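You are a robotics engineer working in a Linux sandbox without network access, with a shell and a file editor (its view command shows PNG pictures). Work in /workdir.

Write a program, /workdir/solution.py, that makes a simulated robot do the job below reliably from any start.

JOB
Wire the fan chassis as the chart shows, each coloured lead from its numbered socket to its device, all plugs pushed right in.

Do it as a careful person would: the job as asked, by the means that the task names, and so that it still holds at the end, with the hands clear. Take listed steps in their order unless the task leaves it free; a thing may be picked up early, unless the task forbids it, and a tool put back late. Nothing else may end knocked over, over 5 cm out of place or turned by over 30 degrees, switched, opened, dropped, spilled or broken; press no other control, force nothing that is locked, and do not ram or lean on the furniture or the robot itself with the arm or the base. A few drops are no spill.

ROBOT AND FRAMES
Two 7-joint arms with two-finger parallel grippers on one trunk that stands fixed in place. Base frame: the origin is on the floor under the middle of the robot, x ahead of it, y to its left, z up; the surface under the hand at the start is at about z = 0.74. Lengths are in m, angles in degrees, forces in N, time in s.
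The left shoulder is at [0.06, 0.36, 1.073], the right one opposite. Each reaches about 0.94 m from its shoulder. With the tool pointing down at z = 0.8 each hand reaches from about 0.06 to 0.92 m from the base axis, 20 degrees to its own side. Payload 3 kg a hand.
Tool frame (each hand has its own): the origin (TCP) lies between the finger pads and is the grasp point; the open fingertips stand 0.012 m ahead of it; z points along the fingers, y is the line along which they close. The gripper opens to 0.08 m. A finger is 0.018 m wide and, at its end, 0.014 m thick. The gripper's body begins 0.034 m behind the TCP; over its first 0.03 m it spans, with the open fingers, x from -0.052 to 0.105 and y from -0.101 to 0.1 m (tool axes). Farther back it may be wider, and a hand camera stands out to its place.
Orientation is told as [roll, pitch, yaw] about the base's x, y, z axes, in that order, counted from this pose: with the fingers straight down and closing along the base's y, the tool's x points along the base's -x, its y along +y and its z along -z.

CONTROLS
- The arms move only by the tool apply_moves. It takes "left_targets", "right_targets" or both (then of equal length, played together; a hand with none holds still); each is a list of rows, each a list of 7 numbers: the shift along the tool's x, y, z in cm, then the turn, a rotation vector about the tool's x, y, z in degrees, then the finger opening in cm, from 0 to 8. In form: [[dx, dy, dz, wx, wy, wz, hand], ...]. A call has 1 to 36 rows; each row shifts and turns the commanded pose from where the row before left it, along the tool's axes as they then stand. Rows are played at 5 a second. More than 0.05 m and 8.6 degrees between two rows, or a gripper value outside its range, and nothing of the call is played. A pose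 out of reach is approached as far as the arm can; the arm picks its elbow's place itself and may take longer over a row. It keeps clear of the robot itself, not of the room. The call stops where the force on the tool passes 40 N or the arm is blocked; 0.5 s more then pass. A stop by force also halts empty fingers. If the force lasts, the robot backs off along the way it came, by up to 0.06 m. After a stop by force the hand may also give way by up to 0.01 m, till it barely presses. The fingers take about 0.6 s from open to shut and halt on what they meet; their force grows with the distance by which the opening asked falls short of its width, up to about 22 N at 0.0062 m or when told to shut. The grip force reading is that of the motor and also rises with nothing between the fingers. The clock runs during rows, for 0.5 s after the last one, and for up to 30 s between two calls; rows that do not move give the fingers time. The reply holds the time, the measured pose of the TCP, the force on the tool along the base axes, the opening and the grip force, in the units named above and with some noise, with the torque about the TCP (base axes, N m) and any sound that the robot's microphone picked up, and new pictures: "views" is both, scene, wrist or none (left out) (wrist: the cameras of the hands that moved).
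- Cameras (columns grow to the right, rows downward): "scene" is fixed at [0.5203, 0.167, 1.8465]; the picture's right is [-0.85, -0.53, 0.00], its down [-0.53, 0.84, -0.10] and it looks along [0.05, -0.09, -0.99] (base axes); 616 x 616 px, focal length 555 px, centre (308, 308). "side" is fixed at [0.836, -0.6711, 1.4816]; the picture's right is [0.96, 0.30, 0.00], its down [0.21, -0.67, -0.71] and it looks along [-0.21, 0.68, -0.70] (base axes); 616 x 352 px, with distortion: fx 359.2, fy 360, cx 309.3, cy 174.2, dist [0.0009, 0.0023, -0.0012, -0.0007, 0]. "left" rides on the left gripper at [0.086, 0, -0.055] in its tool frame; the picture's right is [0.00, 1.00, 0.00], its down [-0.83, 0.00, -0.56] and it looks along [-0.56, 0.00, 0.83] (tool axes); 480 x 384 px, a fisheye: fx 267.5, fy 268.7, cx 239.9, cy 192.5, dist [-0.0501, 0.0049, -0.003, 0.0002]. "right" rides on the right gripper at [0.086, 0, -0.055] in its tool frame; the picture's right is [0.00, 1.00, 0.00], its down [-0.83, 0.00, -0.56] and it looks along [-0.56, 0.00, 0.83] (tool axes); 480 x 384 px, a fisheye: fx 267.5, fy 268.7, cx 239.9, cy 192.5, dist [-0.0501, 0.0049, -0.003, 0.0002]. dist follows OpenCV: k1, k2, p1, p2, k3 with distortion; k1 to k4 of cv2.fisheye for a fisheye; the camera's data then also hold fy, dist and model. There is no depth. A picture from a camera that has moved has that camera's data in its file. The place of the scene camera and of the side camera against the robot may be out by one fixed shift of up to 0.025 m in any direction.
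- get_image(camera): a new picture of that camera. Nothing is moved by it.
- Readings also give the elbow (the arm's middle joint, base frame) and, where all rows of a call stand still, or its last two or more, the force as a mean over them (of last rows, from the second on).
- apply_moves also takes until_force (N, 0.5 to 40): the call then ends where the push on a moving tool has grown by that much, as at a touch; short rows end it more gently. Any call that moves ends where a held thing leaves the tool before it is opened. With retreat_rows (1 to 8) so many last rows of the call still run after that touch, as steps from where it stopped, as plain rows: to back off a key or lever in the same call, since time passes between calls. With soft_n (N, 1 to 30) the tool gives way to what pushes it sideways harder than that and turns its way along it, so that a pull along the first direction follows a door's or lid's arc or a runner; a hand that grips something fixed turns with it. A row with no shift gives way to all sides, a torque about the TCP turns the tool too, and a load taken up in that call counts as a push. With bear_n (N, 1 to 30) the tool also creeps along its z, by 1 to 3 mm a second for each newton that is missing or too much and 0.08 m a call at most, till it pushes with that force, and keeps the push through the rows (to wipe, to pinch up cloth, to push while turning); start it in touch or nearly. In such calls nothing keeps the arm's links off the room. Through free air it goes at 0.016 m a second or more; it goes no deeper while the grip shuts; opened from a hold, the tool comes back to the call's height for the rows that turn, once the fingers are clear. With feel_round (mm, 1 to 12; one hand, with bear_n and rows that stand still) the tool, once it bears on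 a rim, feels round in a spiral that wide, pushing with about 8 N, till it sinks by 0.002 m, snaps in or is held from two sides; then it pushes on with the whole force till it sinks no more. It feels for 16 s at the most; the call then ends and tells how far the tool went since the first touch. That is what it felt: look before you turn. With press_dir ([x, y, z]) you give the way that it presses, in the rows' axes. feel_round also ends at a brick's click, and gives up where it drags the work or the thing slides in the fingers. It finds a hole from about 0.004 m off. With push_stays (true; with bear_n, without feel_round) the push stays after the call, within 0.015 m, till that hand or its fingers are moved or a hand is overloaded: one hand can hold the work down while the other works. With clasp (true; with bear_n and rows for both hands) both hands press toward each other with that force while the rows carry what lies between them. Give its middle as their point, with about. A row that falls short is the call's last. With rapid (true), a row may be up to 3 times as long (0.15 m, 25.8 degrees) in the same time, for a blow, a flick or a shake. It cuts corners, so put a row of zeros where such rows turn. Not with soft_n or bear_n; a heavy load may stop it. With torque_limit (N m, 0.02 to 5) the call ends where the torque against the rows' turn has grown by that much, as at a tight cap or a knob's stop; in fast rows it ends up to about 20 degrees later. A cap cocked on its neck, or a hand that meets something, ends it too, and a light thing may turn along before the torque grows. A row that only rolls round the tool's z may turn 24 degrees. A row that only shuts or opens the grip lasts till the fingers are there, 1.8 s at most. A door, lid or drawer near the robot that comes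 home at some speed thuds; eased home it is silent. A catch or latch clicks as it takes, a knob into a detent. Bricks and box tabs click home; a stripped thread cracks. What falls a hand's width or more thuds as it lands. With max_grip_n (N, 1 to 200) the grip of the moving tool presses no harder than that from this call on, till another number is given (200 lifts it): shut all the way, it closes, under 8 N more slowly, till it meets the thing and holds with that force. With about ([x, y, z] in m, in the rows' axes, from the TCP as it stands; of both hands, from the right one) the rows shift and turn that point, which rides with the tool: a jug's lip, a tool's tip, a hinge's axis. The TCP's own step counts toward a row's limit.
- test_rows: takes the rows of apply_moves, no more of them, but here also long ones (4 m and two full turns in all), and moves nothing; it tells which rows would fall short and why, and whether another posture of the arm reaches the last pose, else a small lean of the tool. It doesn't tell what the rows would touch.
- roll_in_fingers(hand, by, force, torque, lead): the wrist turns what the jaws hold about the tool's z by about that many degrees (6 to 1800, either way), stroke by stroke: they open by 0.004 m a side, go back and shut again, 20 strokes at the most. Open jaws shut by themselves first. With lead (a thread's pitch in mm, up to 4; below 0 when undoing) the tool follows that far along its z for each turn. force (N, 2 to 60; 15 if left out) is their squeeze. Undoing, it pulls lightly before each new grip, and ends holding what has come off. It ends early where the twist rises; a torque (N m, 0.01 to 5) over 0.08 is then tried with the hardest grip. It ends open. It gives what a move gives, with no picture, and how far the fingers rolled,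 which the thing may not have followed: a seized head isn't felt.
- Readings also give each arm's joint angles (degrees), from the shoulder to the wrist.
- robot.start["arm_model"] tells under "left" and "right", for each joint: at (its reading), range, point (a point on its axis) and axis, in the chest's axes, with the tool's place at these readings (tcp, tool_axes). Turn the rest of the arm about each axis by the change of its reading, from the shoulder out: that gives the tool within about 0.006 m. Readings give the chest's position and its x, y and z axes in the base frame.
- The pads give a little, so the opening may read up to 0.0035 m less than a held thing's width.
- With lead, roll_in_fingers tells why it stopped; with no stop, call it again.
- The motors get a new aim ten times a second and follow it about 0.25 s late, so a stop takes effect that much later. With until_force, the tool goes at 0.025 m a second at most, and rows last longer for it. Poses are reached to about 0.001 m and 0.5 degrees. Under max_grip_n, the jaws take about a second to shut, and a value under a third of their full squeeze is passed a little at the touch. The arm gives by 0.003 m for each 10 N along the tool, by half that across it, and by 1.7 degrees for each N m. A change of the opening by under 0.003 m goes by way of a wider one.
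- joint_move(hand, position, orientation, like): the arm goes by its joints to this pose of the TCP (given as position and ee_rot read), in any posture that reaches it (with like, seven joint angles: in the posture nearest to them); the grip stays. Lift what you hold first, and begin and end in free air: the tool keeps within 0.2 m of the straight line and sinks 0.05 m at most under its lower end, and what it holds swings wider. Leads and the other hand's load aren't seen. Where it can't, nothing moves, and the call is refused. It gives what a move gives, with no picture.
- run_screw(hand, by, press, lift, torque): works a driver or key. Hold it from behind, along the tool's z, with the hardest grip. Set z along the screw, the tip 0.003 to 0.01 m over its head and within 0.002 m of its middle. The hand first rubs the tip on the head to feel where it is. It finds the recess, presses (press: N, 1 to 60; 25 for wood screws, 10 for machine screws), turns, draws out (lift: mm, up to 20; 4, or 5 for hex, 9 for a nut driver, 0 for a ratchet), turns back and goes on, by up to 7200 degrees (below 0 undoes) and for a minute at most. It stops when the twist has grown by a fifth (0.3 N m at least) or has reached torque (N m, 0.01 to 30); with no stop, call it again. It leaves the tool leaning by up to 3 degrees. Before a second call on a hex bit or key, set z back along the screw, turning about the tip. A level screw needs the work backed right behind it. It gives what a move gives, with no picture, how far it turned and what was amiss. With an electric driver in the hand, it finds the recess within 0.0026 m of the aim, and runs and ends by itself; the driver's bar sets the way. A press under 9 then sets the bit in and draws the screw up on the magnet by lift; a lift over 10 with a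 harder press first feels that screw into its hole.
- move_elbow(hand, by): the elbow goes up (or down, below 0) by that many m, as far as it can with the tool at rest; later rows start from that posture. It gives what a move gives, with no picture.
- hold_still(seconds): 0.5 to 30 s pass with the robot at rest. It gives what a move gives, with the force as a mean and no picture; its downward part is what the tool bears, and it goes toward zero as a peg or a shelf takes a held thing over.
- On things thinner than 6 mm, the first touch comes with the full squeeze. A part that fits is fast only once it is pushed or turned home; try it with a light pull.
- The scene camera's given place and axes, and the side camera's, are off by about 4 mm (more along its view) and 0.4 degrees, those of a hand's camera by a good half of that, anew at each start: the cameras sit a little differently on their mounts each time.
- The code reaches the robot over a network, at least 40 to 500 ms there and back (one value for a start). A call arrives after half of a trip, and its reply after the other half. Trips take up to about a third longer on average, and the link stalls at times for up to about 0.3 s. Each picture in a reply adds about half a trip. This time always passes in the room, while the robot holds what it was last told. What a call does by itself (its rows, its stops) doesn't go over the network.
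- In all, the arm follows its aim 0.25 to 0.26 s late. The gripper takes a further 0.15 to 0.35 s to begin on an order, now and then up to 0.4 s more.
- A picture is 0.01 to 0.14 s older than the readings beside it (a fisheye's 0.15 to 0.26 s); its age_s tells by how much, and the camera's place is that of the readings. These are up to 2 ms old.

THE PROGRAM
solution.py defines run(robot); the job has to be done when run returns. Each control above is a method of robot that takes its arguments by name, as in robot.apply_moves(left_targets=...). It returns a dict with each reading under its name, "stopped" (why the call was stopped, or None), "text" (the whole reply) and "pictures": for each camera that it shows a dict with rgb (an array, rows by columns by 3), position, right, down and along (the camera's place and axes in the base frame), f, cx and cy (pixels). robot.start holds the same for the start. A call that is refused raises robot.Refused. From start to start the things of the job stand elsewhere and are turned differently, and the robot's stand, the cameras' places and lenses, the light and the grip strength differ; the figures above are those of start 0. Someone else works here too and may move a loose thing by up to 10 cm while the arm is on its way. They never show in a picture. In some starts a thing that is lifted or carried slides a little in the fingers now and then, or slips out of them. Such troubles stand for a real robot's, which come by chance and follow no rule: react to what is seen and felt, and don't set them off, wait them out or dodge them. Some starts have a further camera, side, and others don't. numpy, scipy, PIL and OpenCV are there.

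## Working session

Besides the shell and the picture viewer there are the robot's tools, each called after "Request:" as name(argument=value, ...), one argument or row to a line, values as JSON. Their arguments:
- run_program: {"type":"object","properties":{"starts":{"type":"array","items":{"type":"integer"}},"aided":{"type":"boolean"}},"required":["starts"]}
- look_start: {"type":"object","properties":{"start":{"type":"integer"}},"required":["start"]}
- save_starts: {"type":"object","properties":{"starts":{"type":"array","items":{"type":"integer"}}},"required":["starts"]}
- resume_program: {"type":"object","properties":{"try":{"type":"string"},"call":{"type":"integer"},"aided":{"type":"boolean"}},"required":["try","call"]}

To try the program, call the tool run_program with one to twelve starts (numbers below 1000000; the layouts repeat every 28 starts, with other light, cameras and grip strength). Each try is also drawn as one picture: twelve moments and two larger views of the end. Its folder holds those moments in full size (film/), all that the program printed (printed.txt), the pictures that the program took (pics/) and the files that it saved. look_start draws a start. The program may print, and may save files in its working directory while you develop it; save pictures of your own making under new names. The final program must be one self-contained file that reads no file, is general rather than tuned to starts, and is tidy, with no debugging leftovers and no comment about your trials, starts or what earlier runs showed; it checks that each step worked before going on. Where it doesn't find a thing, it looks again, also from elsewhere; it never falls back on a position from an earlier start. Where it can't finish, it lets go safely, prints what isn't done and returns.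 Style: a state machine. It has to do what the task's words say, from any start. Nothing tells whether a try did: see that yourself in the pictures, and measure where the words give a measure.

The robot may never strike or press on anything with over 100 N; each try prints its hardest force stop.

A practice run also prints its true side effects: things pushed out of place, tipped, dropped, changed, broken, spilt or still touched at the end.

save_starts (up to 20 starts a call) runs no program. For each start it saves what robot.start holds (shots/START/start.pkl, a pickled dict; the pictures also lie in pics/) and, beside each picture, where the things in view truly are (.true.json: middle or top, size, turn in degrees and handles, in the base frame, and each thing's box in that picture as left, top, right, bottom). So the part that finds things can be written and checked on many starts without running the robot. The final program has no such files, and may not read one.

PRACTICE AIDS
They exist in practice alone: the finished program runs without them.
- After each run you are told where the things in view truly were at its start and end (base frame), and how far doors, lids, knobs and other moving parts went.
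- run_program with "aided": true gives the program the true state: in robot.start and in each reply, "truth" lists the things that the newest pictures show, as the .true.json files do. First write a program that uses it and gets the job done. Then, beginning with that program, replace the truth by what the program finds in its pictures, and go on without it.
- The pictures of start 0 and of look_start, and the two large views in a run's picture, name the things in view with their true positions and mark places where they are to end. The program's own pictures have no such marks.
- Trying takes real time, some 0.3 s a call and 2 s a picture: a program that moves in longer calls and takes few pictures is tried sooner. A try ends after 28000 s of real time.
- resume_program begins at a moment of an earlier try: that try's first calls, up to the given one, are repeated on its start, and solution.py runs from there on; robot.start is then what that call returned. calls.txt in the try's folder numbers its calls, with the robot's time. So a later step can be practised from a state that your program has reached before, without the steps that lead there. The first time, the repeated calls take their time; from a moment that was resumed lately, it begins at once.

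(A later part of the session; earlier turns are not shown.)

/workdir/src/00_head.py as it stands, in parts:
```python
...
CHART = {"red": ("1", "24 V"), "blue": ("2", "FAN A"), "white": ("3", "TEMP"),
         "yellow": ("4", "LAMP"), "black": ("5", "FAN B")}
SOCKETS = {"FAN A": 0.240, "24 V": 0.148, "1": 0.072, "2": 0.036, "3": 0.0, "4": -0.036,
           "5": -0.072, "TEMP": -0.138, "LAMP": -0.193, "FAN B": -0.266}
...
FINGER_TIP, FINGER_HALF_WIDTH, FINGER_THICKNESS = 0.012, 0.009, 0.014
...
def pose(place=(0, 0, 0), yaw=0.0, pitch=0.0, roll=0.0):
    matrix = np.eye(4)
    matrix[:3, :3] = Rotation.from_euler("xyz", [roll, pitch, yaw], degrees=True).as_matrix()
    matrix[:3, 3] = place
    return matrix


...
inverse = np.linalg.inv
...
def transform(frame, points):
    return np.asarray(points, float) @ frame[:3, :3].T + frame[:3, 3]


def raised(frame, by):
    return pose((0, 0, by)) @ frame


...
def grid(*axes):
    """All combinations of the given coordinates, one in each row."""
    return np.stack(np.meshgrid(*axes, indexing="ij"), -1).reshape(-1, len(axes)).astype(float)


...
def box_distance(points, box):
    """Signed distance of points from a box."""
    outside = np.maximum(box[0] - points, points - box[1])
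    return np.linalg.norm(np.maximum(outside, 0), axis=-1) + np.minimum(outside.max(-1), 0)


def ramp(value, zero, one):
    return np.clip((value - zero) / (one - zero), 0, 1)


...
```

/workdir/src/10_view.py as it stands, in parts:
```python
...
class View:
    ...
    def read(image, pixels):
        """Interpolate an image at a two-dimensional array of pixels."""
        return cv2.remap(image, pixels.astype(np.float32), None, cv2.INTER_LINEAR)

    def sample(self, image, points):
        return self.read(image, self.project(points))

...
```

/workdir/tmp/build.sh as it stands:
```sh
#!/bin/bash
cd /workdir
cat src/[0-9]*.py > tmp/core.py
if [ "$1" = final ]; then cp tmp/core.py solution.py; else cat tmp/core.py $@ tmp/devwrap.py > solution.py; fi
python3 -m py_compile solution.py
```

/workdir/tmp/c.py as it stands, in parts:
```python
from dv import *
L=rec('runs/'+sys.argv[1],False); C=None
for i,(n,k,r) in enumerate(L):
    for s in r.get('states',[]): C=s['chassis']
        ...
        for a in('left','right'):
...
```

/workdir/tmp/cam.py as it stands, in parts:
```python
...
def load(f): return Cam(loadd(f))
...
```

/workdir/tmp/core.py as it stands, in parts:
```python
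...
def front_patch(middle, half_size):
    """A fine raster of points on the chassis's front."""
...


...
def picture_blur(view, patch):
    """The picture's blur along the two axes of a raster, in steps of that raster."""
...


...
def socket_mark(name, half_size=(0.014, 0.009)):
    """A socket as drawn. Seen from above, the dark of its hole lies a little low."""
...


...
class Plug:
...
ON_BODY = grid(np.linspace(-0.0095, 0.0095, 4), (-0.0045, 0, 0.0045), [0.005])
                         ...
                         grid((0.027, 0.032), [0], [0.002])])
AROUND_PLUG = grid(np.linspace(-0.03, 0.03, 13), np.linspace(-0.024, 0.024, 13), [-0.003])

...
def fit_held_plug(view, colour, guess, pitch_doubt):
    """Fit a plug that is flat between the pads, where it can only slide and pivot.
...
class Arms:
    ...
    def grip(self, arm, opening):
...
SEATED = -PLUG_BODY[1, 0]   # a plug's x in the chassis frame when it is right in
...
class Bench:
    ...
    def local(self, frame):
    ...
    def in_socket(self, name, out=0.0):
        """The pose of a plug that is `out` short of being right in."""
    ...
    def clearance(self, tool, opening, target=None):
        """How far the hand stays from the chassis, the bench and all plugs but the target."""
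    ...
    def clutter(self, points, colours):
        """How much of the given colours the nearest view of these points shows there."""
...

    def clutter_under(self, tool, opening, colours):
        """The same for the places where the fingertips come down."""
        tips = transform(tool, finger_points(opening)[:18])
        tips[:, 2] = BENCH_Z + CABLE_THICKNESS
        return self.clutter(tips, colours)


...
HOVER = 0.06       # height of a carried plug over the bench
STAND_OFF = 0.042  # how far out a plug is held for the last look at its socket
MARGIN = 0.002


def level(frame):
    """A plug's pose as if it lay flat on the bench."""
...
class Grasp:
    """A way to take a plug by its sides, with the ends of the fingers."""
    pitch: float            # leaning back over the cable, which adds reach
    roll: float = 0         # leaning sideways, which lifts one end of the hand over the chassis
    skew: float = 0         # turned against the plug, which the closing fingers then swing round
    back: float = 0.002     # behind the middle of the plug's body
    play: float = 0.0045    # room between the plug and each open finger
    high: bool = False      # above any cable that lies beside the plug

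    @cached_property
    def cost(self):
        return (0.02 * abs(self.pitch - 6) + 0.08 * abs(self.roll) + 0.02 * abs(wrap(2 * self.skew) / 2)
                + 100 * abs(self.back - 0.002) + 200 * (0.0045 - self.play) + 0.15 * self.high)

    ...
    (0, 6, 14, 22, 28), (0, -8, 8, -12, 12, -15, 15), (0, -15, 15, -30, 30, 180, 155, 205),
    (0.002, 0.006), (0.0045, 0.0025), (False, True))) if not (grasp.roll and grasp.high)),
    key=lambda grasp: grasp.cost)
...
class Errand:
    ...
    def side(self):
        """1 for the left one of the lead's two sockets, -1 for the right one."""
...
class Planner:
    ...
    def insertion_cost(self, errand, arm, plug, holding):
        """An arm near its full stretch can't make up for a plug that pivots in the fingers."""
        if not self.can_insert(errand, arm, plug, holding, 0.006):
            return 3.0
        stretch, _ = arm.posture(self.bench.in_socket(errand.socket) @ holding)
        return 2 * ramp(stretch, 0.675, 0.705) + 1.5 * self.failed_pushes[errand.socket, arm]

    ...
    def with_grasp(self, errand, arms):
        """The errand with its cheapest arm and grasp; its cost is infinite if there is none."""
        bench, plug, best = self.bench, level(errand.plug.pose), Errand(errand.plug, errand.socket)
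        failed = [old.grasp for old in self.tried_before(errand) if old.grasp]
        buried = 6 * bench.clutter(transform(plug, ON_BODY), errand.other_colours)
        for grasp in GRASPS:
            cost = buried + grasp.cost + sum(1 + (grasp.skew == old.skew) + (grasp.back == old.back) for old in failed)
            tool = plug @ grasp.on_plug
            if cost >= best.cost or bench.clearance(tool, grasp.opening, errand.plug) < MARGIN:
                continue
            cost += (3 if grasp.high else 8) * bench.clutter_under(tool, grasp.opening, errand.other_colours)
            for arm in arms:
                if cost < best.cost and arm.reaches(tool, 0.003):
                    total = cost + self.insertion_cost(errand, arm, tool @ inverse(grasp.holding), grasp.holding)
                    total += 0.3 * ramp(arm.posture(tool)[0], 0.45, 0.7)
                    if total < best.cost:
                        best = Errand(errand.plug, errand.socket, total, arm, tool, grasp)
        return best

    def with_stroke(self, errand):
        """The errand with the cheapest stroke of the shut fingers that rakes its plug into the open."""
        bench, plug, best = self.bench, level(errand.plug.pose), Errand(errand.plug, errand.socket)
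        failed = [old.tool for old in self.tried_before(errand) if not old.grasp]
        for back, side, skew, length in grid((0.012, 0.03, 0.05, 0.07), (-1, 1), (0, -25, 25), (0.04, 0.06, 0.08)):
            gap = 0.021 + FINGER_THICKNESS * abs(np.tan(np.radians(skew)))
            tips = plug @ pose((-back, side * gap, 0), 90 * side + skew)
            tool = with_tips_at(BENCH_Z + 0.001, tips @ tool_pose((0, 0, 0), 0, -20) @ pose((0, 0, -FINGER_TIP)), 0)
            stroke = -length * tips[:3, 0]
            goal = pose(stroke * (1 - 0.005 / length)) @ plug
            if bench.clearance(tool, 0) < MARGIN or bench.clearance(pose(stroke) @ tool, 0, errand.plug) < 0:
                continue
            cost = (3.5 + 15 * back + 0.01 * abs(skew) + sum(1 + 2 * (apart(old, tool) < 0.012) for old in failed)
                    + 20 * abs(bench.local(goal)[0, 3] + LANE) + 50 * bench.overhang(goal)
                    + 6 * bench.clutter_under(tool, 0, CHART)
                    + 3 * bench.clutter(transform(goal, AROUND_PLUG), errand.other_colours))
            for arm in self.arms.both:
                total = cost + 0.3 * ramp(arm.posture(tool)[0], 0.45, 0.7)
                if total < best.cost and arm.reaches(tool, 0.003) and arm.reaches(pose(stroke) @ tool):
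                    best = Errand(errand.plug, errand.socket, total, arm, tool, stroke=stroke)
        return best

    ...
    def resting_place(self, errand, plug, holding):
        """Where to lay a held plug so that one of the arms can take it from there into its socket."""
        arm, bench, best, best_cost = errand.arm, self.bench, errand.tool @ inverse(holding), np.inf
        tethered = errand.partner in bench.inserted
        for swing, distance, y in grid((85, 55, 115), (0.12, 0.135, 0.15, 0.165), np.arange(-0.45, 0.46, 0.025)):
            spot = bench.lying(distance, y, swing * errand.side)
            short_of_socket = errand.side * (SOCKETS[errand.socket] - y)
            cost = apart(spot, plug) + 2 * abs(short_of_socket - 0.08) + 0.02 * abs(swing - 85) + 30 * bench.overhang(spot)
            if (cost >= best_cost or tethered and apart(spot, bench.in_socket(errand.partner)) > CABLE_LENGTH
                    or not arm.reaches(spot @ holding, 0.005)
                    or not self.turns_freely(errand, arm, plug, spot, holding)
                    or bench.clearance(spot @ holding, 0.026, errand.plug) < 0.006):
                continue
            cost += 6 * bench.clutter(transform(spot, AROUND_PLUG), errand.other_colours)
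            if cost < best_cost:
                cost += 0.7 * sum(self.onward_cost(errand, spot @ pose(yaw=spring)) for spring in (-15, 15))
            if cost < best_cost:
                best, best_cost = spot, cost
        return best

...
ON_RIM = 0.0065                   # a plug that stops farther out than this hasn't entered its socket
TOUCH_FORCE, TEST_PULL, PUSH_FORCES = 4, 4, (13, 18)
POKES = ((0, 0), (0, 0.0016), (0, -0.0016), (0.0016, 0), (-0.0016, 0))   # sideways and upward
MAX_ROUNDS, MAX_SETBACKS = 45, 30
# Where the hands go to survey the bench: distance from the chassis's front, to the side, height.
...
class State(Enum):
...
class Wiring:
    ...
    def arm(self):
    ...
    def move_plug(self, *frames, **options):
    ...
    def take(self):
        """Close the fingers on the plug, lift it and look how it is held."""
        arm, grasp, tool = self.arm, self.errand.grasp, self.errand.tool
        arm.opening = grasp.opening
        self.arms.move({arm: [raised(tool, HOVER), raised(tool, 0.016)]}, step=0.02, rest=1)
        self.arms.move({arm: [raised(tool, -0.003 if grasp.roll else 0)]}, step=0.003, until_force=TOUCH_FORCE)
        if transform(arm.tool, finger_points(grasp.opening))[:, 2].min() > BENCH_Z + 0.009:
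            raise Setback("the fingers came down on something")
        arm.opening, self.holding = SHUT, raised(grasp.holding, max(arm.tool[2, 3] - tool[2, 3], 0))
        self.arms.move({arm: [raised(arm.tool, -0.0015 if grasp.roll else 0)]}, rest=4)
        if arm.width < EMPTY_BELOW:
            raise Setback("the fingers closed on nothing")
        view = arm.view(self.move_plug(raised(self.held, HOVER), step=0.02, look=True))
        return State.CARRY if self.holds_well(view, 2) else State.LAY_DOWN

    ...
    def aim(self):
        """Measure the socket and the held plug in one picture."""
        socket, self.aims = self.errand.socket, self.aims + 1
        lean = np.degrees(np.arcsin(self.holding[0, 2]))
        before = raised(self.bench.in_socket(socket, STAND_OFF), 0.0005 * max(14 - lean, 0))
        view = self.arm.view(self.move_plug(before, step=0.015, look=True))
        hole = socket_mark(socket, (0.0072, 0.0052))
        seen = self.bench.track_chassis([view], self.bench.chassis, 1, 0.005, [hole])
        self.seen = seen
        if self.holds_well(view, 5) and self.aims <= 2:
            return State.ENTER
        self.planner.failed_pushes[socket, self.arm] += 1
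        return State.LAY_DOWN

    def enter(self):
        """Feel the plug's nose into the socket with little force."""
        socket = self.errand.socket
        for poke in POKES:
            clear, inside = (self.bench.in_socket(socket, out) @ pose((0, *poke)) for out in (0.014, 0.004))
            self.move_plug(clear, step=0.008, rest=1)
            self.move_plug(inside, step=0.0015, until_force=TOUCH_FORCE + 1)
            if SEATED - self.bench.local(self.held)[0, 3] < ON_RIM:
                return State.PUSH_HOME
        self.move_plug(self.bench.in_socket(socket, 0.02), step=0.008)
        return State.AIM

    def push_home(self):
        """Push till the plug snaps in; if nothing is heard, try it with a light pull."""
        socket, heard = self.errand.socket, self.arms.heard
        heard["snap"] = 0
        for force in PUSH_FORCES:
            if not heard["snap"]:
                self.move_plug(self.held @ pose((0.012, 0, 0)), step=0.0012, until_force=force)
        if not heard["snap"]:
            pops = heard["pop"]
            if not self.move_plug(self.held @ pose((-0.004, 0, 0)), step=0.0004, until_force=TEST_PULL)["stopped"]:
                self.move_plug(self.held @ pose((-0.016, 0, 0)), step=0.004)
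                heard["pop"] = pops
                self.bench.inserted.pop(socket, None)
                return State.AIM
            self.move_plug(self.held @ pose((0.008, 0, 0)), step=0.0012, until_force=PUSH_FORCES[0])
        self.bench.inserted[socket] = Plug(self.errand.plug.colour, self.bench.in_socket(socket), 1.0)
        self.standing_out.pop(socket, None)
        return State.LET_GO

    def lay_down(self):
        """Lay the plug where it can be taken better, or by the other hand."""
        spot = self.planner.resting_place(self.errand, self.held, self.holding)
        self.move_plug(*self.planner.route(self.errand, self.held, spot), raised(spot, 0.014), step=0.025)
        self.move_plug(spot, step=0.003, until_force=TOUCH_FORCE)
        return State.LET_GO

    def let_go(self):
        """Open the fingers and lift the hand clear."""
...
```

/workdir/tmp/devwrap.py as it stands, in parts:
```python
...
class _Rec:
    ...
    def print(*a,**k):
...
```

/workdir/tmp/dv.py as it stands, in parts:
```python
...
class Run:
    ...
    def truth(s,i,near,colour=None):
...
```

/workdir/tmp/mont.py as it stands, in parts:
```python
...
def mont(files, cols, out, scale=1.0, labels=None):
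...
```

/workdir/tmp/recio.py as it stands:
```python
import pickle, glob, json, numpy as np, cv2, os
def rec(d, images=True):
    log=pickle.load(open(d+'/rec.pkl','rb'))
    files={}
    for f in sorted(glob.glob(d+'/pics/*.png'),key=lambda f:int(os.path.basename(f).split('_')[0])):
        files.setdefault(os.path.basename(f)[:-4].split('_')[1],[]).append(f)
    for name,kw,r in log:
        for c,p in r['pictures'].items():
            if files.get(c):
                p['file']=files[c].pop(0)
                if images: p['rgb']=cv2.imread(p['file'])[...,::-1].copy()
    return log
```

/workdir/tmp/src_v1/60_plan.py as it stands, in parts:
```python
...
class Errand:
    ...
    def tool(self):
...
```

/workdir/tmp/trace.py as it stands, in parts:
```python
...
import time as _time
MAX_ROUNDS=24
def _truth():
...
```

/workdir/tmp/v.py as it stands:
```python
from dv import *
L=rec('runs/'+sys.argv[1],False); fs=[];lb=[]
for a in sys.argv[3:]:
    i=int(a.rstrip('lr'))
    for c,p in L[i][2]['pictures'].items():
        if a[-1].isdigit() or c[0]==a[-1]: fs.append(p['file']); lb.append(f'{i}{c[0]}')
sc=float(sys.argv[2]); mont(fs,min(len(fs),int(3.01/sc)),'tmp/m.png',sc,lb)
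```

View /workdir/tmp/m.png

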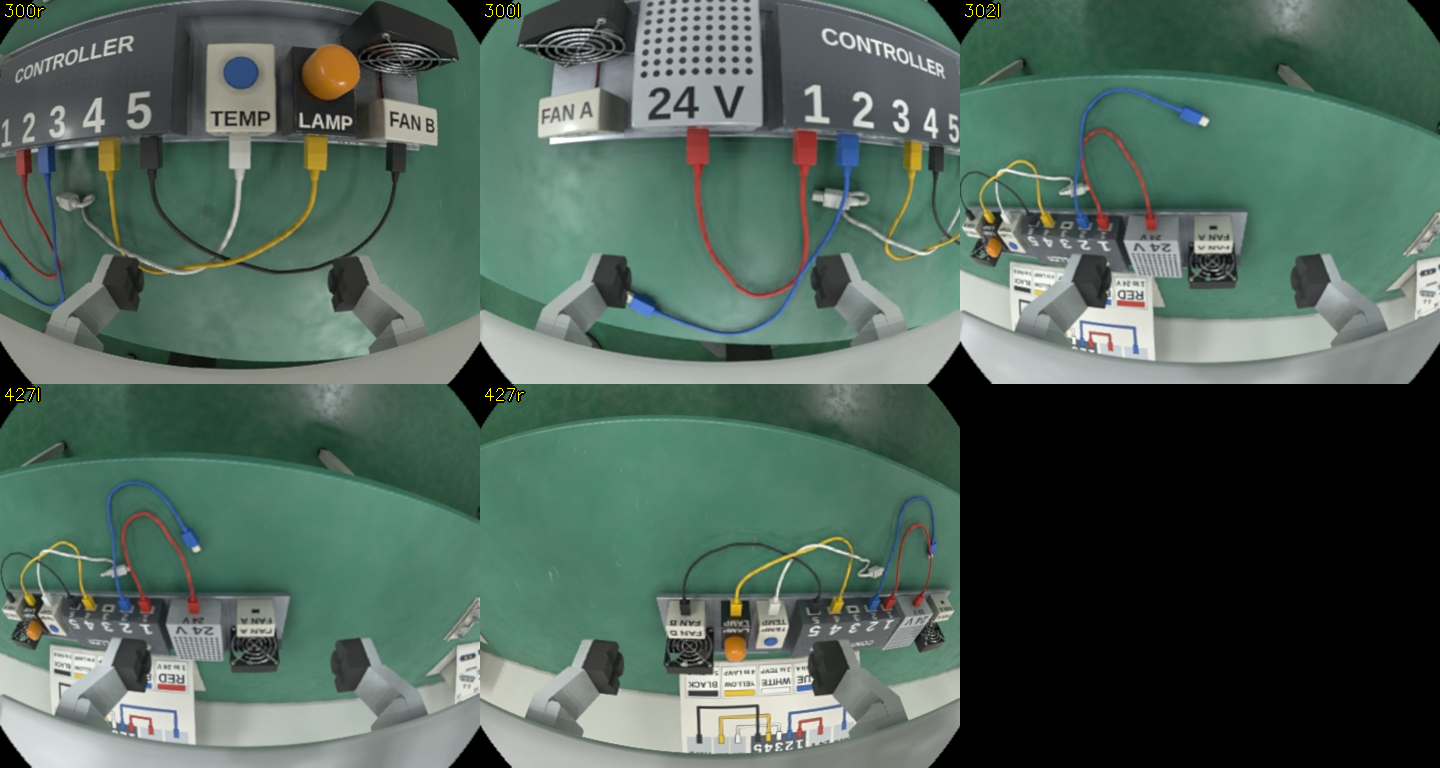

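```bash
cd /workdir && cat > tmp/ed.py <<'E'
def sub(f,a,b):
    f='/workdir/'+f if '/' in f else [x for x in __import__('glob').glob('/workdir/src/'+f+'*')][0]
    s=open(f).read(); assert s.count(a)==1,(f,a,s.count(a)); open(f,'w').write(s.replace(a,b))
def between(f,a,z,b):
    f='/workdir/'+f if '/' in f else [x for x in __import__('glob').glob('/workdir/src/'+f+'*')][0]
    s=open(f).read(); assert s.count(a)==1,(f,a,s.count(a)); i=s.index(a); j=s.index(z,i+1); open(f,'w').write(s[:i]+b+s[j:])
E
cat > tmp/e1.py <<'E'
from ed import *
between('70','    def enter(self):','    def lay_down','''    def enter(self):
        """Push the plug into the socket; where it stops on the rim, aim again."""
        socket, miss = self.errand.socket, AIM_OFFSETS[self.aims - 1]
        clear, beyond = (raised(self.bench.in_socket(socket, out), miss) for out in (0.015, -0.008))
        self.arms.heard["snap"] = 0
        self.move_plug(clear, step=0.008, rest=1)
        self.move_plug(beyond, step=0.0012, until_force=PUSH_FORCE)
        if SEATED - self.bench.local(self.held)[0, 3] < ON_RIM:
            return State.PUSH_HOME
        self.move_plug(self.bench.in_socket(socket, 0.02), step=0.006)
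        return State.AIM

    def push_home(self):
        """Make sure that the plug has snapped in; if nothing is heard, try it with a light pull."""
        socket, heard = self.errand.socket, self.arms.heard
        if not heard["snap"]:
            self.move_plug(self.held @ pose((0.012, 0, 0)), step=0.0012, until_force=HARD_PUSH)
        if not heard["snap"]:
            pops = heard["pop"]
            if not self.move_plug(self.held @ pose((-0.004, 0, 0)), step=0.0004, until_force=TEST_PULL)["stopped"]:
                self.move_plug(self.held @ pose((-0.016, 0, 0)), step=0.004)
                heard["pop"] = pops
                self.bench.inserted.pop(socket, None)
                return State.AIM
            self.move_plug(self.held @ pose((0.008, 0, 0)), step=0.0012, until_force=PUSH_FORCE)
        self.bench.inserted[socket] = Plug(self.errand.plug.colour, self.bench.in_socket(socket), 1.0)
        self.standing_out.pop(socket, None)
        return State.LET_GO

''')
between('70','TOUCH_FORCE, TEST_PULL','MAX_ROUNDS, MAX','''TOUCH_FORCE, TEST_PULL, PUSH_FORCE, HARD_PUSH = 4, 5, 14, 19
AIM_OFFSETS = (0, 0.001, -0.001)  # in height, for each push in a row
''')
sub('70','self.aims <= 2','self.aims <= len(AIM_OFFSETS)')
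sub('70','''        view = arm.view(self.move_plug(raised(self.held, HOVER), step=0.02, look=True))
''','''        drawn_back = self.held @ pose((-0.03, 0, 0.002))
        if (self.bench.cover(level(self.errand.plug.pose), self.errand.other_colours) > 0.02
                and self.bench.clearance(drawn_back @ self.holding, arm.width, self.errand.plug) > 0):
            self.move_plug(drawn_back, step=0.008)
        view = arm.view(self.move_plug(raised(self.held, HOVER), step=0.02, look=True))
''')
sub('70','''        self.move_plug(spot, step=0.003, until_force=TOUCH_FORCE)
''','''        self.move_plug(spot, step=0.003, until_force=TOUCH_FORCE)
        if self.bench.clearance(self.arm.tool, SPRING_OPENING, self.errand.plug) > 0:
            self.arms.grip(self.arm, SPRING_OPENING)
''')
sub('60','MARGIN = 0.002\n','SPRING_OPENING = 0.05   # lets a plug that its cable swings round go free of the fingers\nMARGIN = 0.002\n')
sub('60','bench.clearance(spot @ holding, 0.026, errand.plug) < 0.006','bench.clearance(spot @ holding, SPRING_OPENING, errand.plug) < 0.006')
sub('60','return 2 * ramp(stretch, 0.675, 0.705) + 1.5 * self.failed_pushes[errand.socket, arm]','return min(2 * ramp(stretch, 0.675, 0.705) + self.failed_pushes[errand.socket, arm], 2.2)')
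sub('60','buried = 6 * bench.clutter(transform(plug, ON_BODY), errand.other_colours)','buried = 10 * bench.cover(plug, errand.other_colours)')
sub('60','''                + 100 * abs(self.back - 0.002) + 200 * (0.0045 - self.play) + 0.15 * self.high)''','''                + 100 * self.back + 200 * (0.0045 - self.play) + 0.15 * self.high + 3 * shallow)''')
sub('60','''    def cost(self):
''','''    def cost(self):
        shallow = ramp(transform(self.on_plug, (0, 0, FINGER_TIP))[2], 0.002, 0.007)
''')
sub('60','back: float = 0.002 ','back: float = 0.001 ')
sub('60','(0.002, 0.006), (0.0045','(0.001, 0.005), (0.0045')
sub('60','''                    + 6 * bench.clutter_under(tool, 0, CHART)
''','''                    + 6 * bench.clutter_under(tool, 0, CHART) + 5 * swept_along
''')
sub('60','''            cost = (3.5 + 15 * back''','''            swept = np.array([(-gap - length - 0.02, -0.04, -1), (0, 0.04, 1)])
            swept_along = sum(box_distance(transform(inverse(tips), other.pose[:3, 3]), swept) < 0
                              for other in bench.loose if other is not errand.plug)
            cost = (3.5 + 15 * back''')
sub('50','''    def clutter_under(self''','''    def cover(self, plug, colours):
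        """The same for a plug's body and for where a cable over its nose would show."""
        return 0.6 * self.clutter(transform(plug, ON_BODY), colours) + self.clutter(transform(plug, ACROSS_NOSE), colours)

    def clutter_under(self''')
sub('30','AROUND_PLUG =','ACROSS_NOSE = grid(np.linspace(0.006, 0.028, 12), (-0.011, 0.011), (0.006, 0.018))\nAROUND_PLUG =')
sub('tmp/trace.py','MAX_ROUNDS=24','MAX_ROUNDS=20')
E
python3 tmp/e1.py && tmp/build.sh tmp/trace.py && python3 tmp/t21.py 7 && cat > tmp/s.sh <<'E'
#!/bin/bash
# brief view of a run's log
for d in /workdir/runs/$1; do echo "== $(basename $d)"; grep -v " survey \| choose .*cost.*XXXX" $d/log.txt | grep -v "choose [^R]*$" | sed -e 's/ cost / c/; s/ err .*t[0-9]*//; s/([0-9])//; s/ F -\?[01],-\?[01],-\?[01]//; s/ y4.5//' | cut -c1-${2:-130}; done
E
chmod +x tmp/s.sh
```

```text
7 1.0s next white>3: red(12,0)>1 g3.2 r4.8; blu(8,-5)>FAN A g3.8 r4.3; blu(19,-35)>2 g2.1 r3.9; yel(1,40)>4 g5.1 r5.7; yel(6,8)>LAMP g6.7 r4.7; bla(8,39)>5 g4.1 r4.8; bla(9,7)>FAN B g3.4 r4.6;  rest 0.2s
```

Request:
run_program(
  starts=[7,9],
  aided=true,
)

```text
start 7: the program ran to its end; ended at 560 s after 234 calls; force stops 0; side effects: none; picture: runs/014_start7/film.png
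truly, at the start (base frame, m): red lead middle [0.627, 0.091, 0.743]; red plug middle [0.584, 0.246, 0.746], turned 16.0 degrees; red plug middle [0.67, -0.064, 0.746], turned -164.0 degrees; blue lead middle [0.683, -0.271, 0.743]; blue plug middle [0.717, -0.114, 0.746], turned -12.0 degrees; blue plug middle [0.649, -0.428, 0.746], turned 168.0 degrees; white lead middle [0.619, -0.374, 0.743]; white plug middle [0.609, -0.214, 0.746], turned 4.0 degrees; white plug middle [0.63, -0.535, 0.746], turned -176.0 degrees; yellow lead middle [0.73, 0.185, 0.743]; yellow plug middle [0.732, 0.345, 0.746], turned -1.0 degrees; yellow plug middle [0.727, 0.023, 0.746], turned 179.0 degrees; black lead middle [0.679, 0.168, 0.743]; black plug middle [0.664, 0.328, 0.746], turned 5.0 degrees; black plug middle [0.694, 0.008, 0.746], turned -175.0 degrees
truly, at the end (base frame, m): red lead middle [0.713, -0.02, 0.775]; red plug middle [0.76, 0.092, 0.78], turned -82.0 degrees; red plug middle [0.732, -0.029, 0.753], turned 1.0 degrees; blue lead middle [0.69, 0.076, 0.771]; blue plug middle [0.748, 0.183, 0.78], turned -82.0 degrees; blue plug middle [0.774, -0.019, 0.78], turned -83.0 degrees; white lead middle [0.714, -0.137, 0.759]; white plug middle [0.78, -0.055, 0.779], turned -83.0 degrees; white plug middle [0.8, -0.192, 0.78], turned -82.0 degrees; yellow lead middle [0.718, -0.17, 0.77]; yellow plug middle [0.786, -0.09, 0.78], turned -82.0 degrees; yellow plug middle [0.807, -0.246, 0.78], turned -82.0 degrees; black lead middle [0.641, 0.166, 0.743]; black plug middle [0.664, 0.322, 0.746], turned 0.0 degrees; black plug middle [0.57, 0.024, 0.746], turned 143.0 degrees; fan chassis middle [0.848, -0.056, 0.787], turned -82.0 degrees
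[232] Not done: the black lead isn't right in socket FAN B.
[234] 560s(0) finish .

start 9: the program ran to its end; ended at 462 s after 181 calls; force stops 0; side effects: none; picture: runs/014_start9/film.png
truly, at the start (base frame, m): red lead middle [0.68, 0.185, 0.743]; red plug middle [0.711, 0.343, 0.746], turned -11.0 degrees; red plug middle [0.649, 0.027, 0.746], turned 169.0 degrees; blue lead middle [0.714, -0.24, 0.743]; blue plug middle [0.718, -0.079, 0.746], turned -1.0 degrees; blue plug middle [0.711, -0.401, 0.746], turned 179.0 degrees; white lead middle [0.587, -0.187, 0.743]; white plug middle [0.538, -0.033, 0.746], turned 18.0 degrees; white plug middle [0.636, -0.34, 0.746], turned -162.0 degrees; yellow lead middle [0.773, 0.353, 0.743]; yellow plug middle [0.806, 0.511, 0.746], turned -12.0 degrees; yellow plug middle [0.74, 0.196, 0.746], turned 168.0 degrees; black lead middle [0.61, 0.368, 0.743]; black plug middle [0.636, 0.527, 0.746], turned -9.0 degrees; black plug middle [0.584, 0.21, 0.746], turned 171.0 degrees
truly, at the end (base frame, m): red lead middle [0.712, 0.24, 0.767]; red plug middle [0.797, 0.293, 0.78], turned -90.0 degrees; red plug middle [0.796, 0.216, 0.779], turned -88.0 degrees; blue lead middle [0.729, 0.288, 0.766]; blue plug middle [0.797, 0.385, 0.78], turned -89.0 degrees; blue plug middle [0.797, 0.181, 0.78], turned -90.0 degrees; white lead middle [0.717, 0.069, 0.763]; white plug middle [0.797, 0.145, 0.78], turned -90.0 degrees; white plug middle [0.796, 0.007, 0.78], turned -90.0 degrees; yellow lead middle [0.718, 0.036, 0.769]; yellow plug middle [0.797, 0.109, 0.78], turned -90.0 degrees; yellow plug middle [0.796, -0.048, 0.78], turned -90.0 degrees; black lead middle [0.725,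 -0.027, 0.769]; black plug middle [0.796, 0.073, 0.78], turned -90.0 degrees; black plug middle [0.796, -0.121, 0.78], turned -90.0 degrees; fan chassis middle [0.863, 0.135, 0.787], turned -90.0 degrees
[181] 462s(1) inspect 3:1.4 TEMP:0.9 24 V:1.1 1:1.6 FAN A:0.8 2:1.0 FAN B:-0.2 5:1.2 LAMP:0.7 4:1.4
[181] 462s(0) finish .
```

```bash
cd /workdir; tmp/s.sh '014_start7' 110 | grep -v " aim \|enter.*snap"; tmp/s.sh '014_start9' 110 | grep -v " aim \|enter.*snap\| take "
```

```text
== 014_start7
[3] 9s approach white 20,-14,86->3 right p14 r0 s0 b1 h0 c0.3
[7] 16s take w 14.3 tip -1.7,0.0,-3.4 p 14 sh 1.00
[16] 38s approach white 19,-23,-107->TEMP right p0 r0 s0 b1 h0 c0.3
[20] 46s take w 13.8 tip -0.3,-0.0,-5.1 p -2 sh 1.00
[25] 60s lay_down 16,-17,-85
[29] 72s approach white 17,-17,-73->TEMP right p6 r0 s0 b1 h0 c1.2
[33] 80s take w 13.9 tip -2.6,-0.0,-3.5 p 5 sh 1.00
[40] 96s choose yellow 6,8,-99->LAMP left RAKE 3,11,-9 -8.0,0.2 c4.6
[45] 110s rake .
[49] 122s approach red 13,1,-74->1 left p14 r0 s0 b1 h0 c0.5
[53] 129s take w 14.0 tip -0.1,0.0,-2.3 p 15 sh 1.00
[62] 150s approach red 17,31,97->24 V left p0 r0 s-15 b1 h0 c0.5
[66] 157s take w 14.2 tip -2.4,0.0,-4.2 p -0 sh 1.00
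[75] 179s approach blue 8,-5,73->FAN A left p6 r-8 s-15 b1 y2.5 h0 c2.0
[80] 188s take w 13.4 tip -1.3,-0.0,1.6 p 4 sh 1.00
[89] 212s approach blue 11,-4,-78->2 right p14 r0 s0 b5 h1 c1.4
[93] 218s take w 14.1 tip -4.2,0.1,-2.2 p 29 sh 0.93
[98] 229s enter -11.0,1.3,-1.1! 
[102] 235s enter -13.0,0.8,-0.5! 
[106] 240s enter -14.8,0.2,-1.0! 
[110] 250s lay_down 12,-3,-77
[114] 260s approach blue 11,-3,-83->2 left p22 r8 s-15 b1 h0 c2.6
[118] 268s take w 14.2 tip 7.0,-0.1,-3.5 p 31 sh 0.93
[121] 273s lay_down 11,-3,-96
[123] 278s choose blue 10,-2,-97->2 right RAKE 7,0,18 -3.6,-1.7 c4.8
[128] 291s rake .
[132] 302s approach blue 13,-3,-86->2 left p22 r0 s0 b1 h1 c1.1
[136] 310s take w 14.3 tip -0.4,0.0,-0.7 p 32 sh 0.93
[143] 326s choose black 14,8,-20->FAN B left RAKE 18,7,-110 1.3,5.9 c4.6
[148] 340s rake .
[150] 346s choose yellow 12,9,-97->LAMP left RAKE 9,10,-32 -5.5,2.5 c5.9
[155] 357s rake .
[157] 362s choose yellow 13,10,-111->LAMP left RAKE 14,15,134 3.2,-2.5 c6.7
[162] 377s rake .
[166] 393s approach yellow 13,10,-109->LAMP left p6 r0 s155 b1 h1 c8.1
[171] 407s take w 13.6 tip -1.0,0.0,-0.4 p 6 sh -1.00
[174] 413s lay_down 14,-1,-116 pop, pop
[178] 433s inspect 3:-0.2 TEMP:-0.1 1:8.8 FAN A:2.7 2:3.5
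[182] 440s regrip .
[187] 453s approach red 3,12,32->24 V left p22 r0 s-30 b1 h0 c7.5
[192] 462s take w 14.1 tip -2.8,-0.0,-3.4 p 20 sh 1.00
[199] 475s choose yellow 16,1,-126->LAMP right RAKE 17,3,144 3.5,-1.9 c4.1
[204] 490s rake .
[208] 504s approach yellow 16,1,-121->LAMP right p6 r-8 s30 b1 h0 c1.5
[212] 512s take w 14.2 tip -6.6,0.0,-1.1 p 4 sh 1.00
[221] 535s approach yellow 12,7,88->4 right p6 r0 s0 b1 h1 c2.2
[226] 544s take w 14.0 tip -1.5,0.0,-1.3 p 5 sh 1.00
[232] Not done: the blue lead isn't right in socket 2.
[232] Not done: the black lead isn't right in socket 5.
[232] Not done: the black lead isn't right in socket FAN B.
[234] 560s finish .
== 014_start9
[3] 12s approach white 27,-18,107->3 left p0 r8 s-30 b1 h0 c2.1
[16] 46s approach white 18,-23,-96->TEMP left p22 r0 s0 b1 h0 c0.6
[23] 59s lay_down 14,-18,-85
[27] 70s approach white 14,-18,-61->TEMP left p22 r0 s0 b1 h0 c1.7
[39] 97s choose yellow 7,5,-104->LAMP left RAKE 4,6,11 -5.9,-1.2 c4.8
[44] 112s rake .
[48] 127s approach red 10,20,75->24 V left p14 r0 s-15 b1 h0 c1.0
[62] 160s approach red 16,-10,-100->1 left p6 r0 s0 b1 h1 c0.5
[75] 194s approach blue 9,-23,87->FAN A left p6 r-8 s-30 b1 h0 c2.0
[89] 229s approach blue 16,1,-97->2 left p6 r0 s0 b1 h0 c0.2
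[102] 263s approach black 22,7,-100->FAN B left p6 r0 s0 b1 h0 c3.1
[109] 279s lay_down 16,-18,-55
[113] 291s approach black 17,-17,-54->FAN B right p6 r0 s0 b1 h0 c0.3
[126] 321s approach black 19,-4,104->5 left p6 r0 s-30 b1 h0 c1.6
[137] 347s choose yellow 11,7,-119->LAMP left RAKE 9,7,-29 -3.5,1.9 c5.6
[140] 356s rake .
[140] Setback in RAKE: the fingers came down on something
[144] 368s approach yellow 12,7,-126->LAMP left p28 r0 s30 b1 h0 c4.8
[154] 390s enter -14.0,-1.2,-0.2! 
[158] 397s enter -10.4,1.1,0.3! 
[161] 404s enter -5.8,0.9,-0.0! 
[162] 406s push_home -3.0,0.8,0.1!  snap
[167] 419s approach yellow 12,8,92->4 left p6 r0 s0 b5 h1 c4.8
[181] 462s inspect 3:1.4 TEMP:0.9 24 V:1.1 1:1.6 FAN A:0.8 2:1.0 FAN B:-0.2 5:1.2 LAMP:0.7 4:1.4
[181] 462s finish .
```

```bash
cd /workdir && grep "^\[\(2[0-3]\|9[3-9]\|10[0-8]\|13[6-9]\)\]" runs/014_start7/log.txt | cut -c1-150; echo; grep "^\[\(20\|21\|14[89]\|15[0-9]\|16[0-2]\)\]" runs/014_start9/log.txt | cut -c1-150; python3 tmp/c.py 014_start7 96 99; python3 tmp/v.py 014_start7 1 89 93 96 166 171 164l
```

```text
[20] 46s(0) take w 13.8 tip -0.3,-0.0,-5.1 p -2 sh 1.00 F -0,0,1 err -0.3,0.2,-0.6 -0 t92
[22] 51s(0) aim w 13.8 tip -0.4,-0.0,-5.0 p -4 sh 1.00 F -0,0,-0 dc -1.0,-0.4 err -0.3,-0.0,-0.2 -0 t90
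[93] 218s(0) take w 14.1 tip -4.2,0.1,-2.2 p 29 sh 0.93 F 0,0,0 err 3.6,-0.1,-2.6 0 t78
[95] 223s(0) aim w 14.1 tip -3.3,0.1,-2.4 p 30 sh 0.86 F 0,-0,-0 dc 5.1,-1.6 err 4.1,-0.2,-1.3 0 t93
[98] 229s(0) enter -11.0,1.3,-1.1! 
[99] 230s(0) aim w 14.1 tip -3.1,0.1,-2.4 p 30 sh 0.86 F 0,-0,0 dc 1.8,-0.6 err 4.0,0.2,-1.3 0 t94
[102] 235s(0) enter -13.0,0.8,-0.5! 
[103] 236s(0) aim w 14.1 tip -3.0,0.1,-2.4 p 30 sh 0.86 F -1,-0,-0 dc 1.5,-0.4 err 2.8,0.2,-1.6 -0 t94
[106] 240s(0) enter -14.8,0.2,-1.0! 
[107] 242s(0) aim w 14.1 tip -2.4,0.3,-2.5 p 30 sh 0.86 F -0,-0,-0 dc 1.5,0.0 err 3.1,0.0,-1.4 0 t94
[136] 310s(0) take w 14.3 tip -0.4,0.0,-0.7 p 32 sh 0.93 F 0,-0,-0 err 3.8,-0.6,-1.9 -0 t82
[138] 315s(0) aim w 14.3 tip 1.1,0.5,-1.0 p 33 sh 0.93 F 0,0,0 dc 3.6,-1.0 err 2.7,-0.2,-1.0 1 t92

[20] 54s(0) take w 14.2 tip 4.4,-0.0,-0.6 p 21 sh 1.00 F 0,0,0 err 0.2,0.2,-0.4 -0 t90
[149] 378s(0) take w 13.8 tip -2.4,-0.0,1.6 p 28 sh 0.93 F -0,-0,-0 err -4.5,0.4,0.0 1 t92
[151] 385s(0) aim w 13.8 tip -1.4,-0.0,1.9 p 25 sh 1.00 F 0,-0,-0 UNSEEN err -4.9,0.4,0.1 2 t91
[154] 390s(0) enter -14.0,-1.2,-0.2! 
[155] 392s(0) aim w 13.7 tip -2.4,-0.0,1.7 p 27 sh 1.00 F 0,0,-0 UNSEEN err -4.4,-0.2,0.4 1 t89
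[158] 397s(0) enter -10.4,1.1,0.3! 
[159] 399s(0) aim w 13.7 tip -2.4,-0.0,1.7 p 27 sh 1.00 F -0,0,-0 UNSEEN err -4.2,-0.2,0.4 -0 t91
[161] 404s(0) enter -5.8,0.9,-0.0! 
[162] 406s(0) push_home -3.0,0.8,0.1!  snap
96 r 5 [-37.  37.  48.] [  0. -30.   0.] w14.1 [-0.5  0.2 -0.2] 
97 r 20 [-32.  37.  47.] [ -0. -30.   0.] w14.1 [-2.6 -0.8 -1.4] stopped in row 10 (right hand): the force on the tool changed by as mu
98 r 2 [-42.  36.  49.] [ -0. -30.  -0.] w14.1 [ 0.   0.  -0.7] 
99 r 4 [-65.  36.  48.] [  0. -30.   1.] w14.1 [-0.3 -0.4  0. ]  right
```

View /workdir/tmp/m.png

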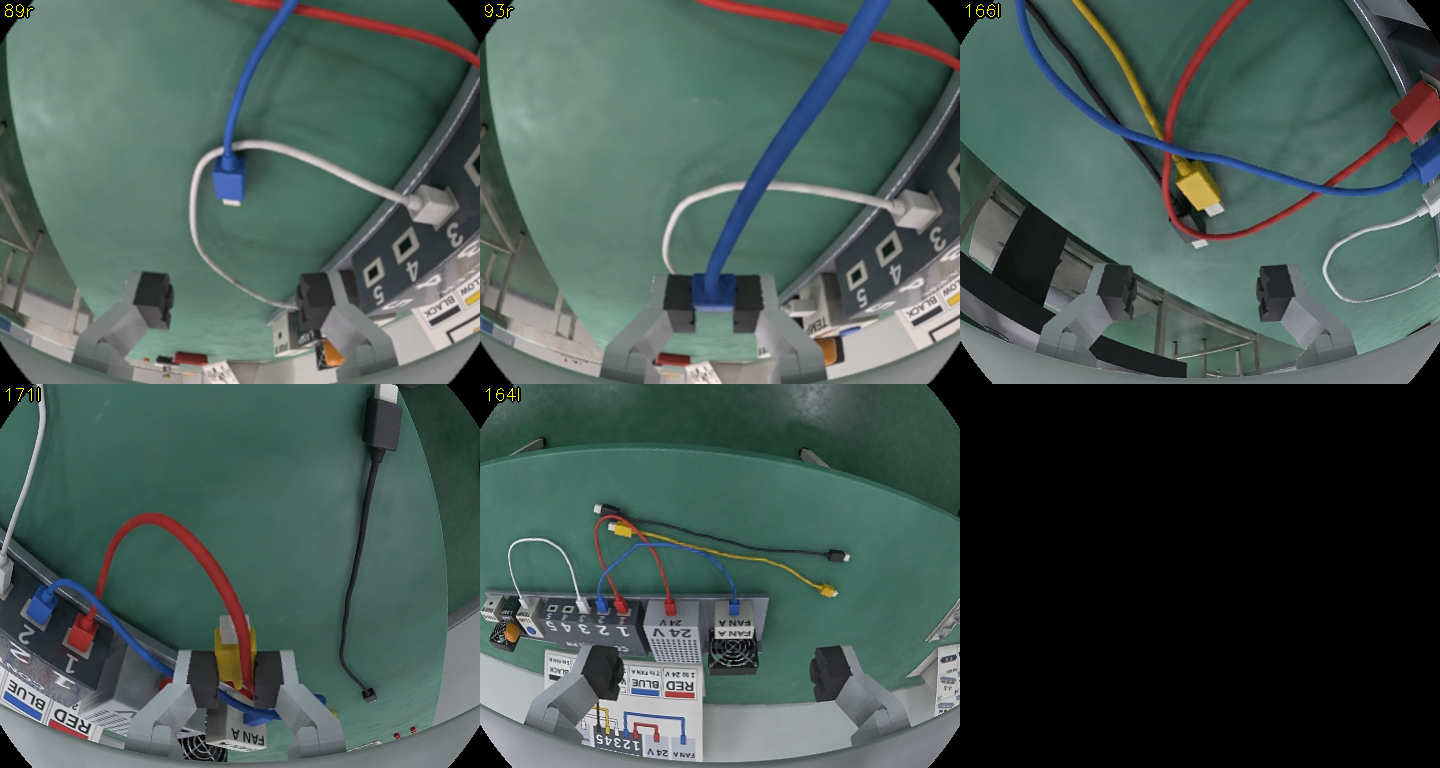

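```bash
cd /workdir && cat > tmp/t22.py <<'E'
from dv import *
import pickle
D=[]
for n in ['013_start0','013_start16','014_start7','014_start9']+sys.argv[1:]:
    R=Run(n); last=None
    for i,(_,k,r) in enumerate(R.L):
        for s in r.get('states',[]):
            if s['name'] in('take','aim') and r['pictures'] and s['holding'][0,0]<0 and not (s['name']=='aim' and last=='aim'):
                v=R.view(i); held=v.tool@inverse(s['holding']); c,T=R.truth(i,held,s['errand'][0])
                D.append((n,i,s['name'],c,v,held,T))
            if s['name'] in('take','aim'): last=s['name']
pickle.dump(D,open('tmp/held.pkl','wb')); print(len(D))
E
python3 tmp/t22.py; cat > tmp/t23.py <<'E'
from dv import *
import pickle
D=pickle.load(open('tmp/held.pkl','rb')); rng=np.random.default_rng(0); out=[]
for n,i,st,c,v,held,T in D:
    e=inverse(held)@T; true=held@pose((e[0,3],0,e[2,3]),pitch=np.degrees(np.arctan2(-e[2,0],e[0,0])))
    guess=true@pose((rng.normal()*0.0015,0,rng.normal()*0.0005),pitch=rng.normal()*2)
    f,sh=fit_held_plug(v,c,guess,3); d=inverse(true)@f; h=inverse(true)@v.tool
    out.append((c,np.degrees(np.arcsin(h[0,2])),1000*d[0,3],1000*transform(d,(0.022,0,0))[2],np.degrees(np.arctan2(-d[2,0],d[0,0])),sh,n,i))
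for lo,hi in((-20,12),(12,24),(24,50)):
    for c in CHART:
        A=np.array([o[2:6] for o in out if o[0]==c and lo<=o[1]<hi])
        if len(A): print(lo,c,len(A),'mean',A.mean(0),'sd',A.std(0)[:3])
A=np.array([o[2:5] for o in out]); print('rms',np.sqrt((A**2).mean(0)).round(2).tolist())
print([(o[6],o[7],round(o[2],1),round(o[3],1)) for o in out if abs(o[3])>1.4 or abs(o[2])>3].__repr__().replace('np.float64',''))
E
python3 tmp/t23.py
```

```text
106
-20 red 20 mean [-0.8 -0.1  0.2  1. ] sd [0.7 0.4 0.5]
-20 blue 20 mean [-0.5 -0.  -0.7  1. ] sd [0.8 1.  2.3]
-20 white 12 mean [-0.5 -0.1  0.   1. ] sd [1.2 0.4 0.8]
-20 yellow 16 mean [-0.9  0.  -0.2  1. ] sd [0.6 0.4 0.6]
-20 black 15 mean [-1.  -0.3  0.3  0.9] sd [0.9 0.4 0.6]
12 red 6 mean [ 0.2 -0.4 -0.4  1. ] sd [1.4 0.3 0.9]
12 white 3 mean [-1.   0.2 -0.2  1. ] sd [1.  0.3 0.2]
12 black 2 mean [-0.3 -0.1 -0.3  1. ] sd [0.1 0.1 0.3]
24 blue 5 mean [-1.2 -0.2  0.1  1. ] sd [0.7 2.1 3.9]
24 white 4 mean [-1.  -0.2 -0.5  1. ] sd [0.5 0.2 0.5]
24 yellow 3 mean [-1.1 -0.1 -0.7  1. ] sd [1.1 0.5 1. ]
rms [1.18, 0.72, 1.49]
[('013_start16', 279, (1.0), (4.2)), ('014_start7', 93, (-1.6), (-3.0)), ('014_start7', 118, (0.1), (2.8)), ('014_start7', 136, (-1.6), (-2.0))]
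```

```bash
cd /workdir && cat > tmp/t24.py <<'E'
from dv import *
ims=[];lb=[];res={}
for n in ['013_start0','013_start16','014_start7','014_start9']+sys.argv[1:]:
    R=Run(n); last=None
    for i,(_,k,r) in enumerate(R.L):
        for s in r.get('states',[]):
            if s['name']=='survey': C=s['chassis']
            if s['name']=='aim' and r['pictures'] and last!='aim':
                v=R.view(i); name=s['errand'][2]; t=''
                for hs in((0.0072,0.0052),(0.014,0.009)):
                    m=socket_mark(name,hs); patch=transform(C,front_patch(m.middle,np.add(m.half_size,0.005)))
                    M=cv2.matchTemplate(ndimage.gaussian_filter(v.sample(v.grey,patch),m.blur),ndimage.gaussian_filter(m.template,picture_blur(v,patch)),cv2.TM_CCOEFF_NORMED)
                    a,b=np.unravel_index(M.argmax(),M.shape); t+='%d(%.1f,%.1f)'%(100*M.max(),(a-20)/4,(b-20)/4)
                p=np.degrees(np.arcsin(s['holding'][0,2]))
                if name=='LAMP' or p>20 or len(res.get(name,[]))<1:
                    P=transform(C,front_patch(np.array([0,SOCKETS[name],0]),(0.018,0.014))); ims.append(v.sample(v.rgb,P).transpose(1,0,2)[::-1,::-1,::-1].astype(np.uint8)); lb.append('%s p%.0f'%(name,p))
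                res.setdefault(name,[]).append('%s%.0f:%s'%(v.side[0],p,t))
            if s['name'] in('take','aim'): last=s['name']
for k,v in res.items(): print(k,*v[:6])
mont(ims,6,'tmp/m.png',1.5,lb)
E
python3 tmp/t24.py
```

```text
FAN A l-2:98(1.2,0.8)95(1.2,1.0) l-0:97(1.0,1.5)93(1.0,1.5) l6:96(0.0,1.2)86(0.2,1.5) l6:97(1.5,0.8)89(1.5,0.8) l5:98(1.2,0.8)77(1.5,0.8) l1:97(0.2,1.0)82(0.2,1.0)
2 l7:97(1.8,1.0)82(1.5,0.8) l6:97(1.8,0.8)80(1.8,0.5) l6:95(0.0,1.8)94(0.0,2.0) r30:43(1.2,0.8)40(-2.5,1.0) l33:46(-4.0,1.8)42(0.2,1.2) l6:96(1.0,0.5)89(0.8,1.0)
1 l6:98(1.2,0.8)69(1.0,0.5) l9:98(1.2,0.5)81(1.2,0.5) l6:98(2.0,0.8)85(1.8,0.5) l6:96(0.2,1.2)87(0.0,1.8) l15:98(0.5,0.8)87(0.2,1.0) l5:97(1.0,0.8)90(0.8,1.5)
FAN B r6:97(1.5,0.8)73(1.5,1.0) r1:98(1.2,0.5)78(1.5,0.5) r0:97(0.2,1.5)92(0.2,1.8) r6:98(1.5,1.0)91(1.5,1.2) r6:97(0.5,0.8)86(0.5,1.0)
24 V l6:98(1.5,0.8)81(1.5,0.8) l6:94(1.0,1.2)73(1.2,1.2) l6:98(1.8,0.8)77(2.0,0.8) l3:96(0.8,1.0)95(0.8,1.0) l1:97(1.0,0.5)83(1.0,0.8) l21:94(1.5,1.2)72(1.5,1.2)
3 l-4:98(1.5,0.8)88(1.2,1.2) r6:97(1.0,1.2)79(0.8,1.8) r13:96(0.8,0.8)66(0.2,0.8) l2:98(0.2,0.5)87(0.0,1.2)
TEMP l27:51(-1.0,-5.0)-4(-1.5,-5.0) r8:98(0.2,1.0)90(0.2,1.2) r-3:96(-0.5,-0.2)81(-0.5,-0.2) r6:97(0.5,0.8)77(0.5,1.0) l29:43(0.0,5.0)-2(5.0,-5.0)
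5 r23:87(1.0,1.2)83(1.2,1.0) r6:98(0.5,1.2)90(0.5,1.0) l6:97(0.0,1.0)77(0.2,1.5)
LAMP r6:84(1.5,0.5)21(1.5,1.0) r7:80(-0.2,1.2)28(-0.2,1.2) r10:77(0.5,0.8)11(0.5,-2.5) r4:84(0.8,0.8)15(0.5,-2.5) l26:32(-5.0,4.8)34(0.8,-4.0)
4 l6:96(1.0,0.8)80(0.8,0.8) r7:95(-0.2,1.2)79(-0.5,1.2) r6:96(0.0,0.5)81(-0.2,0.2) l9:94(2.0,1.0)73(2.0,1.5)
```

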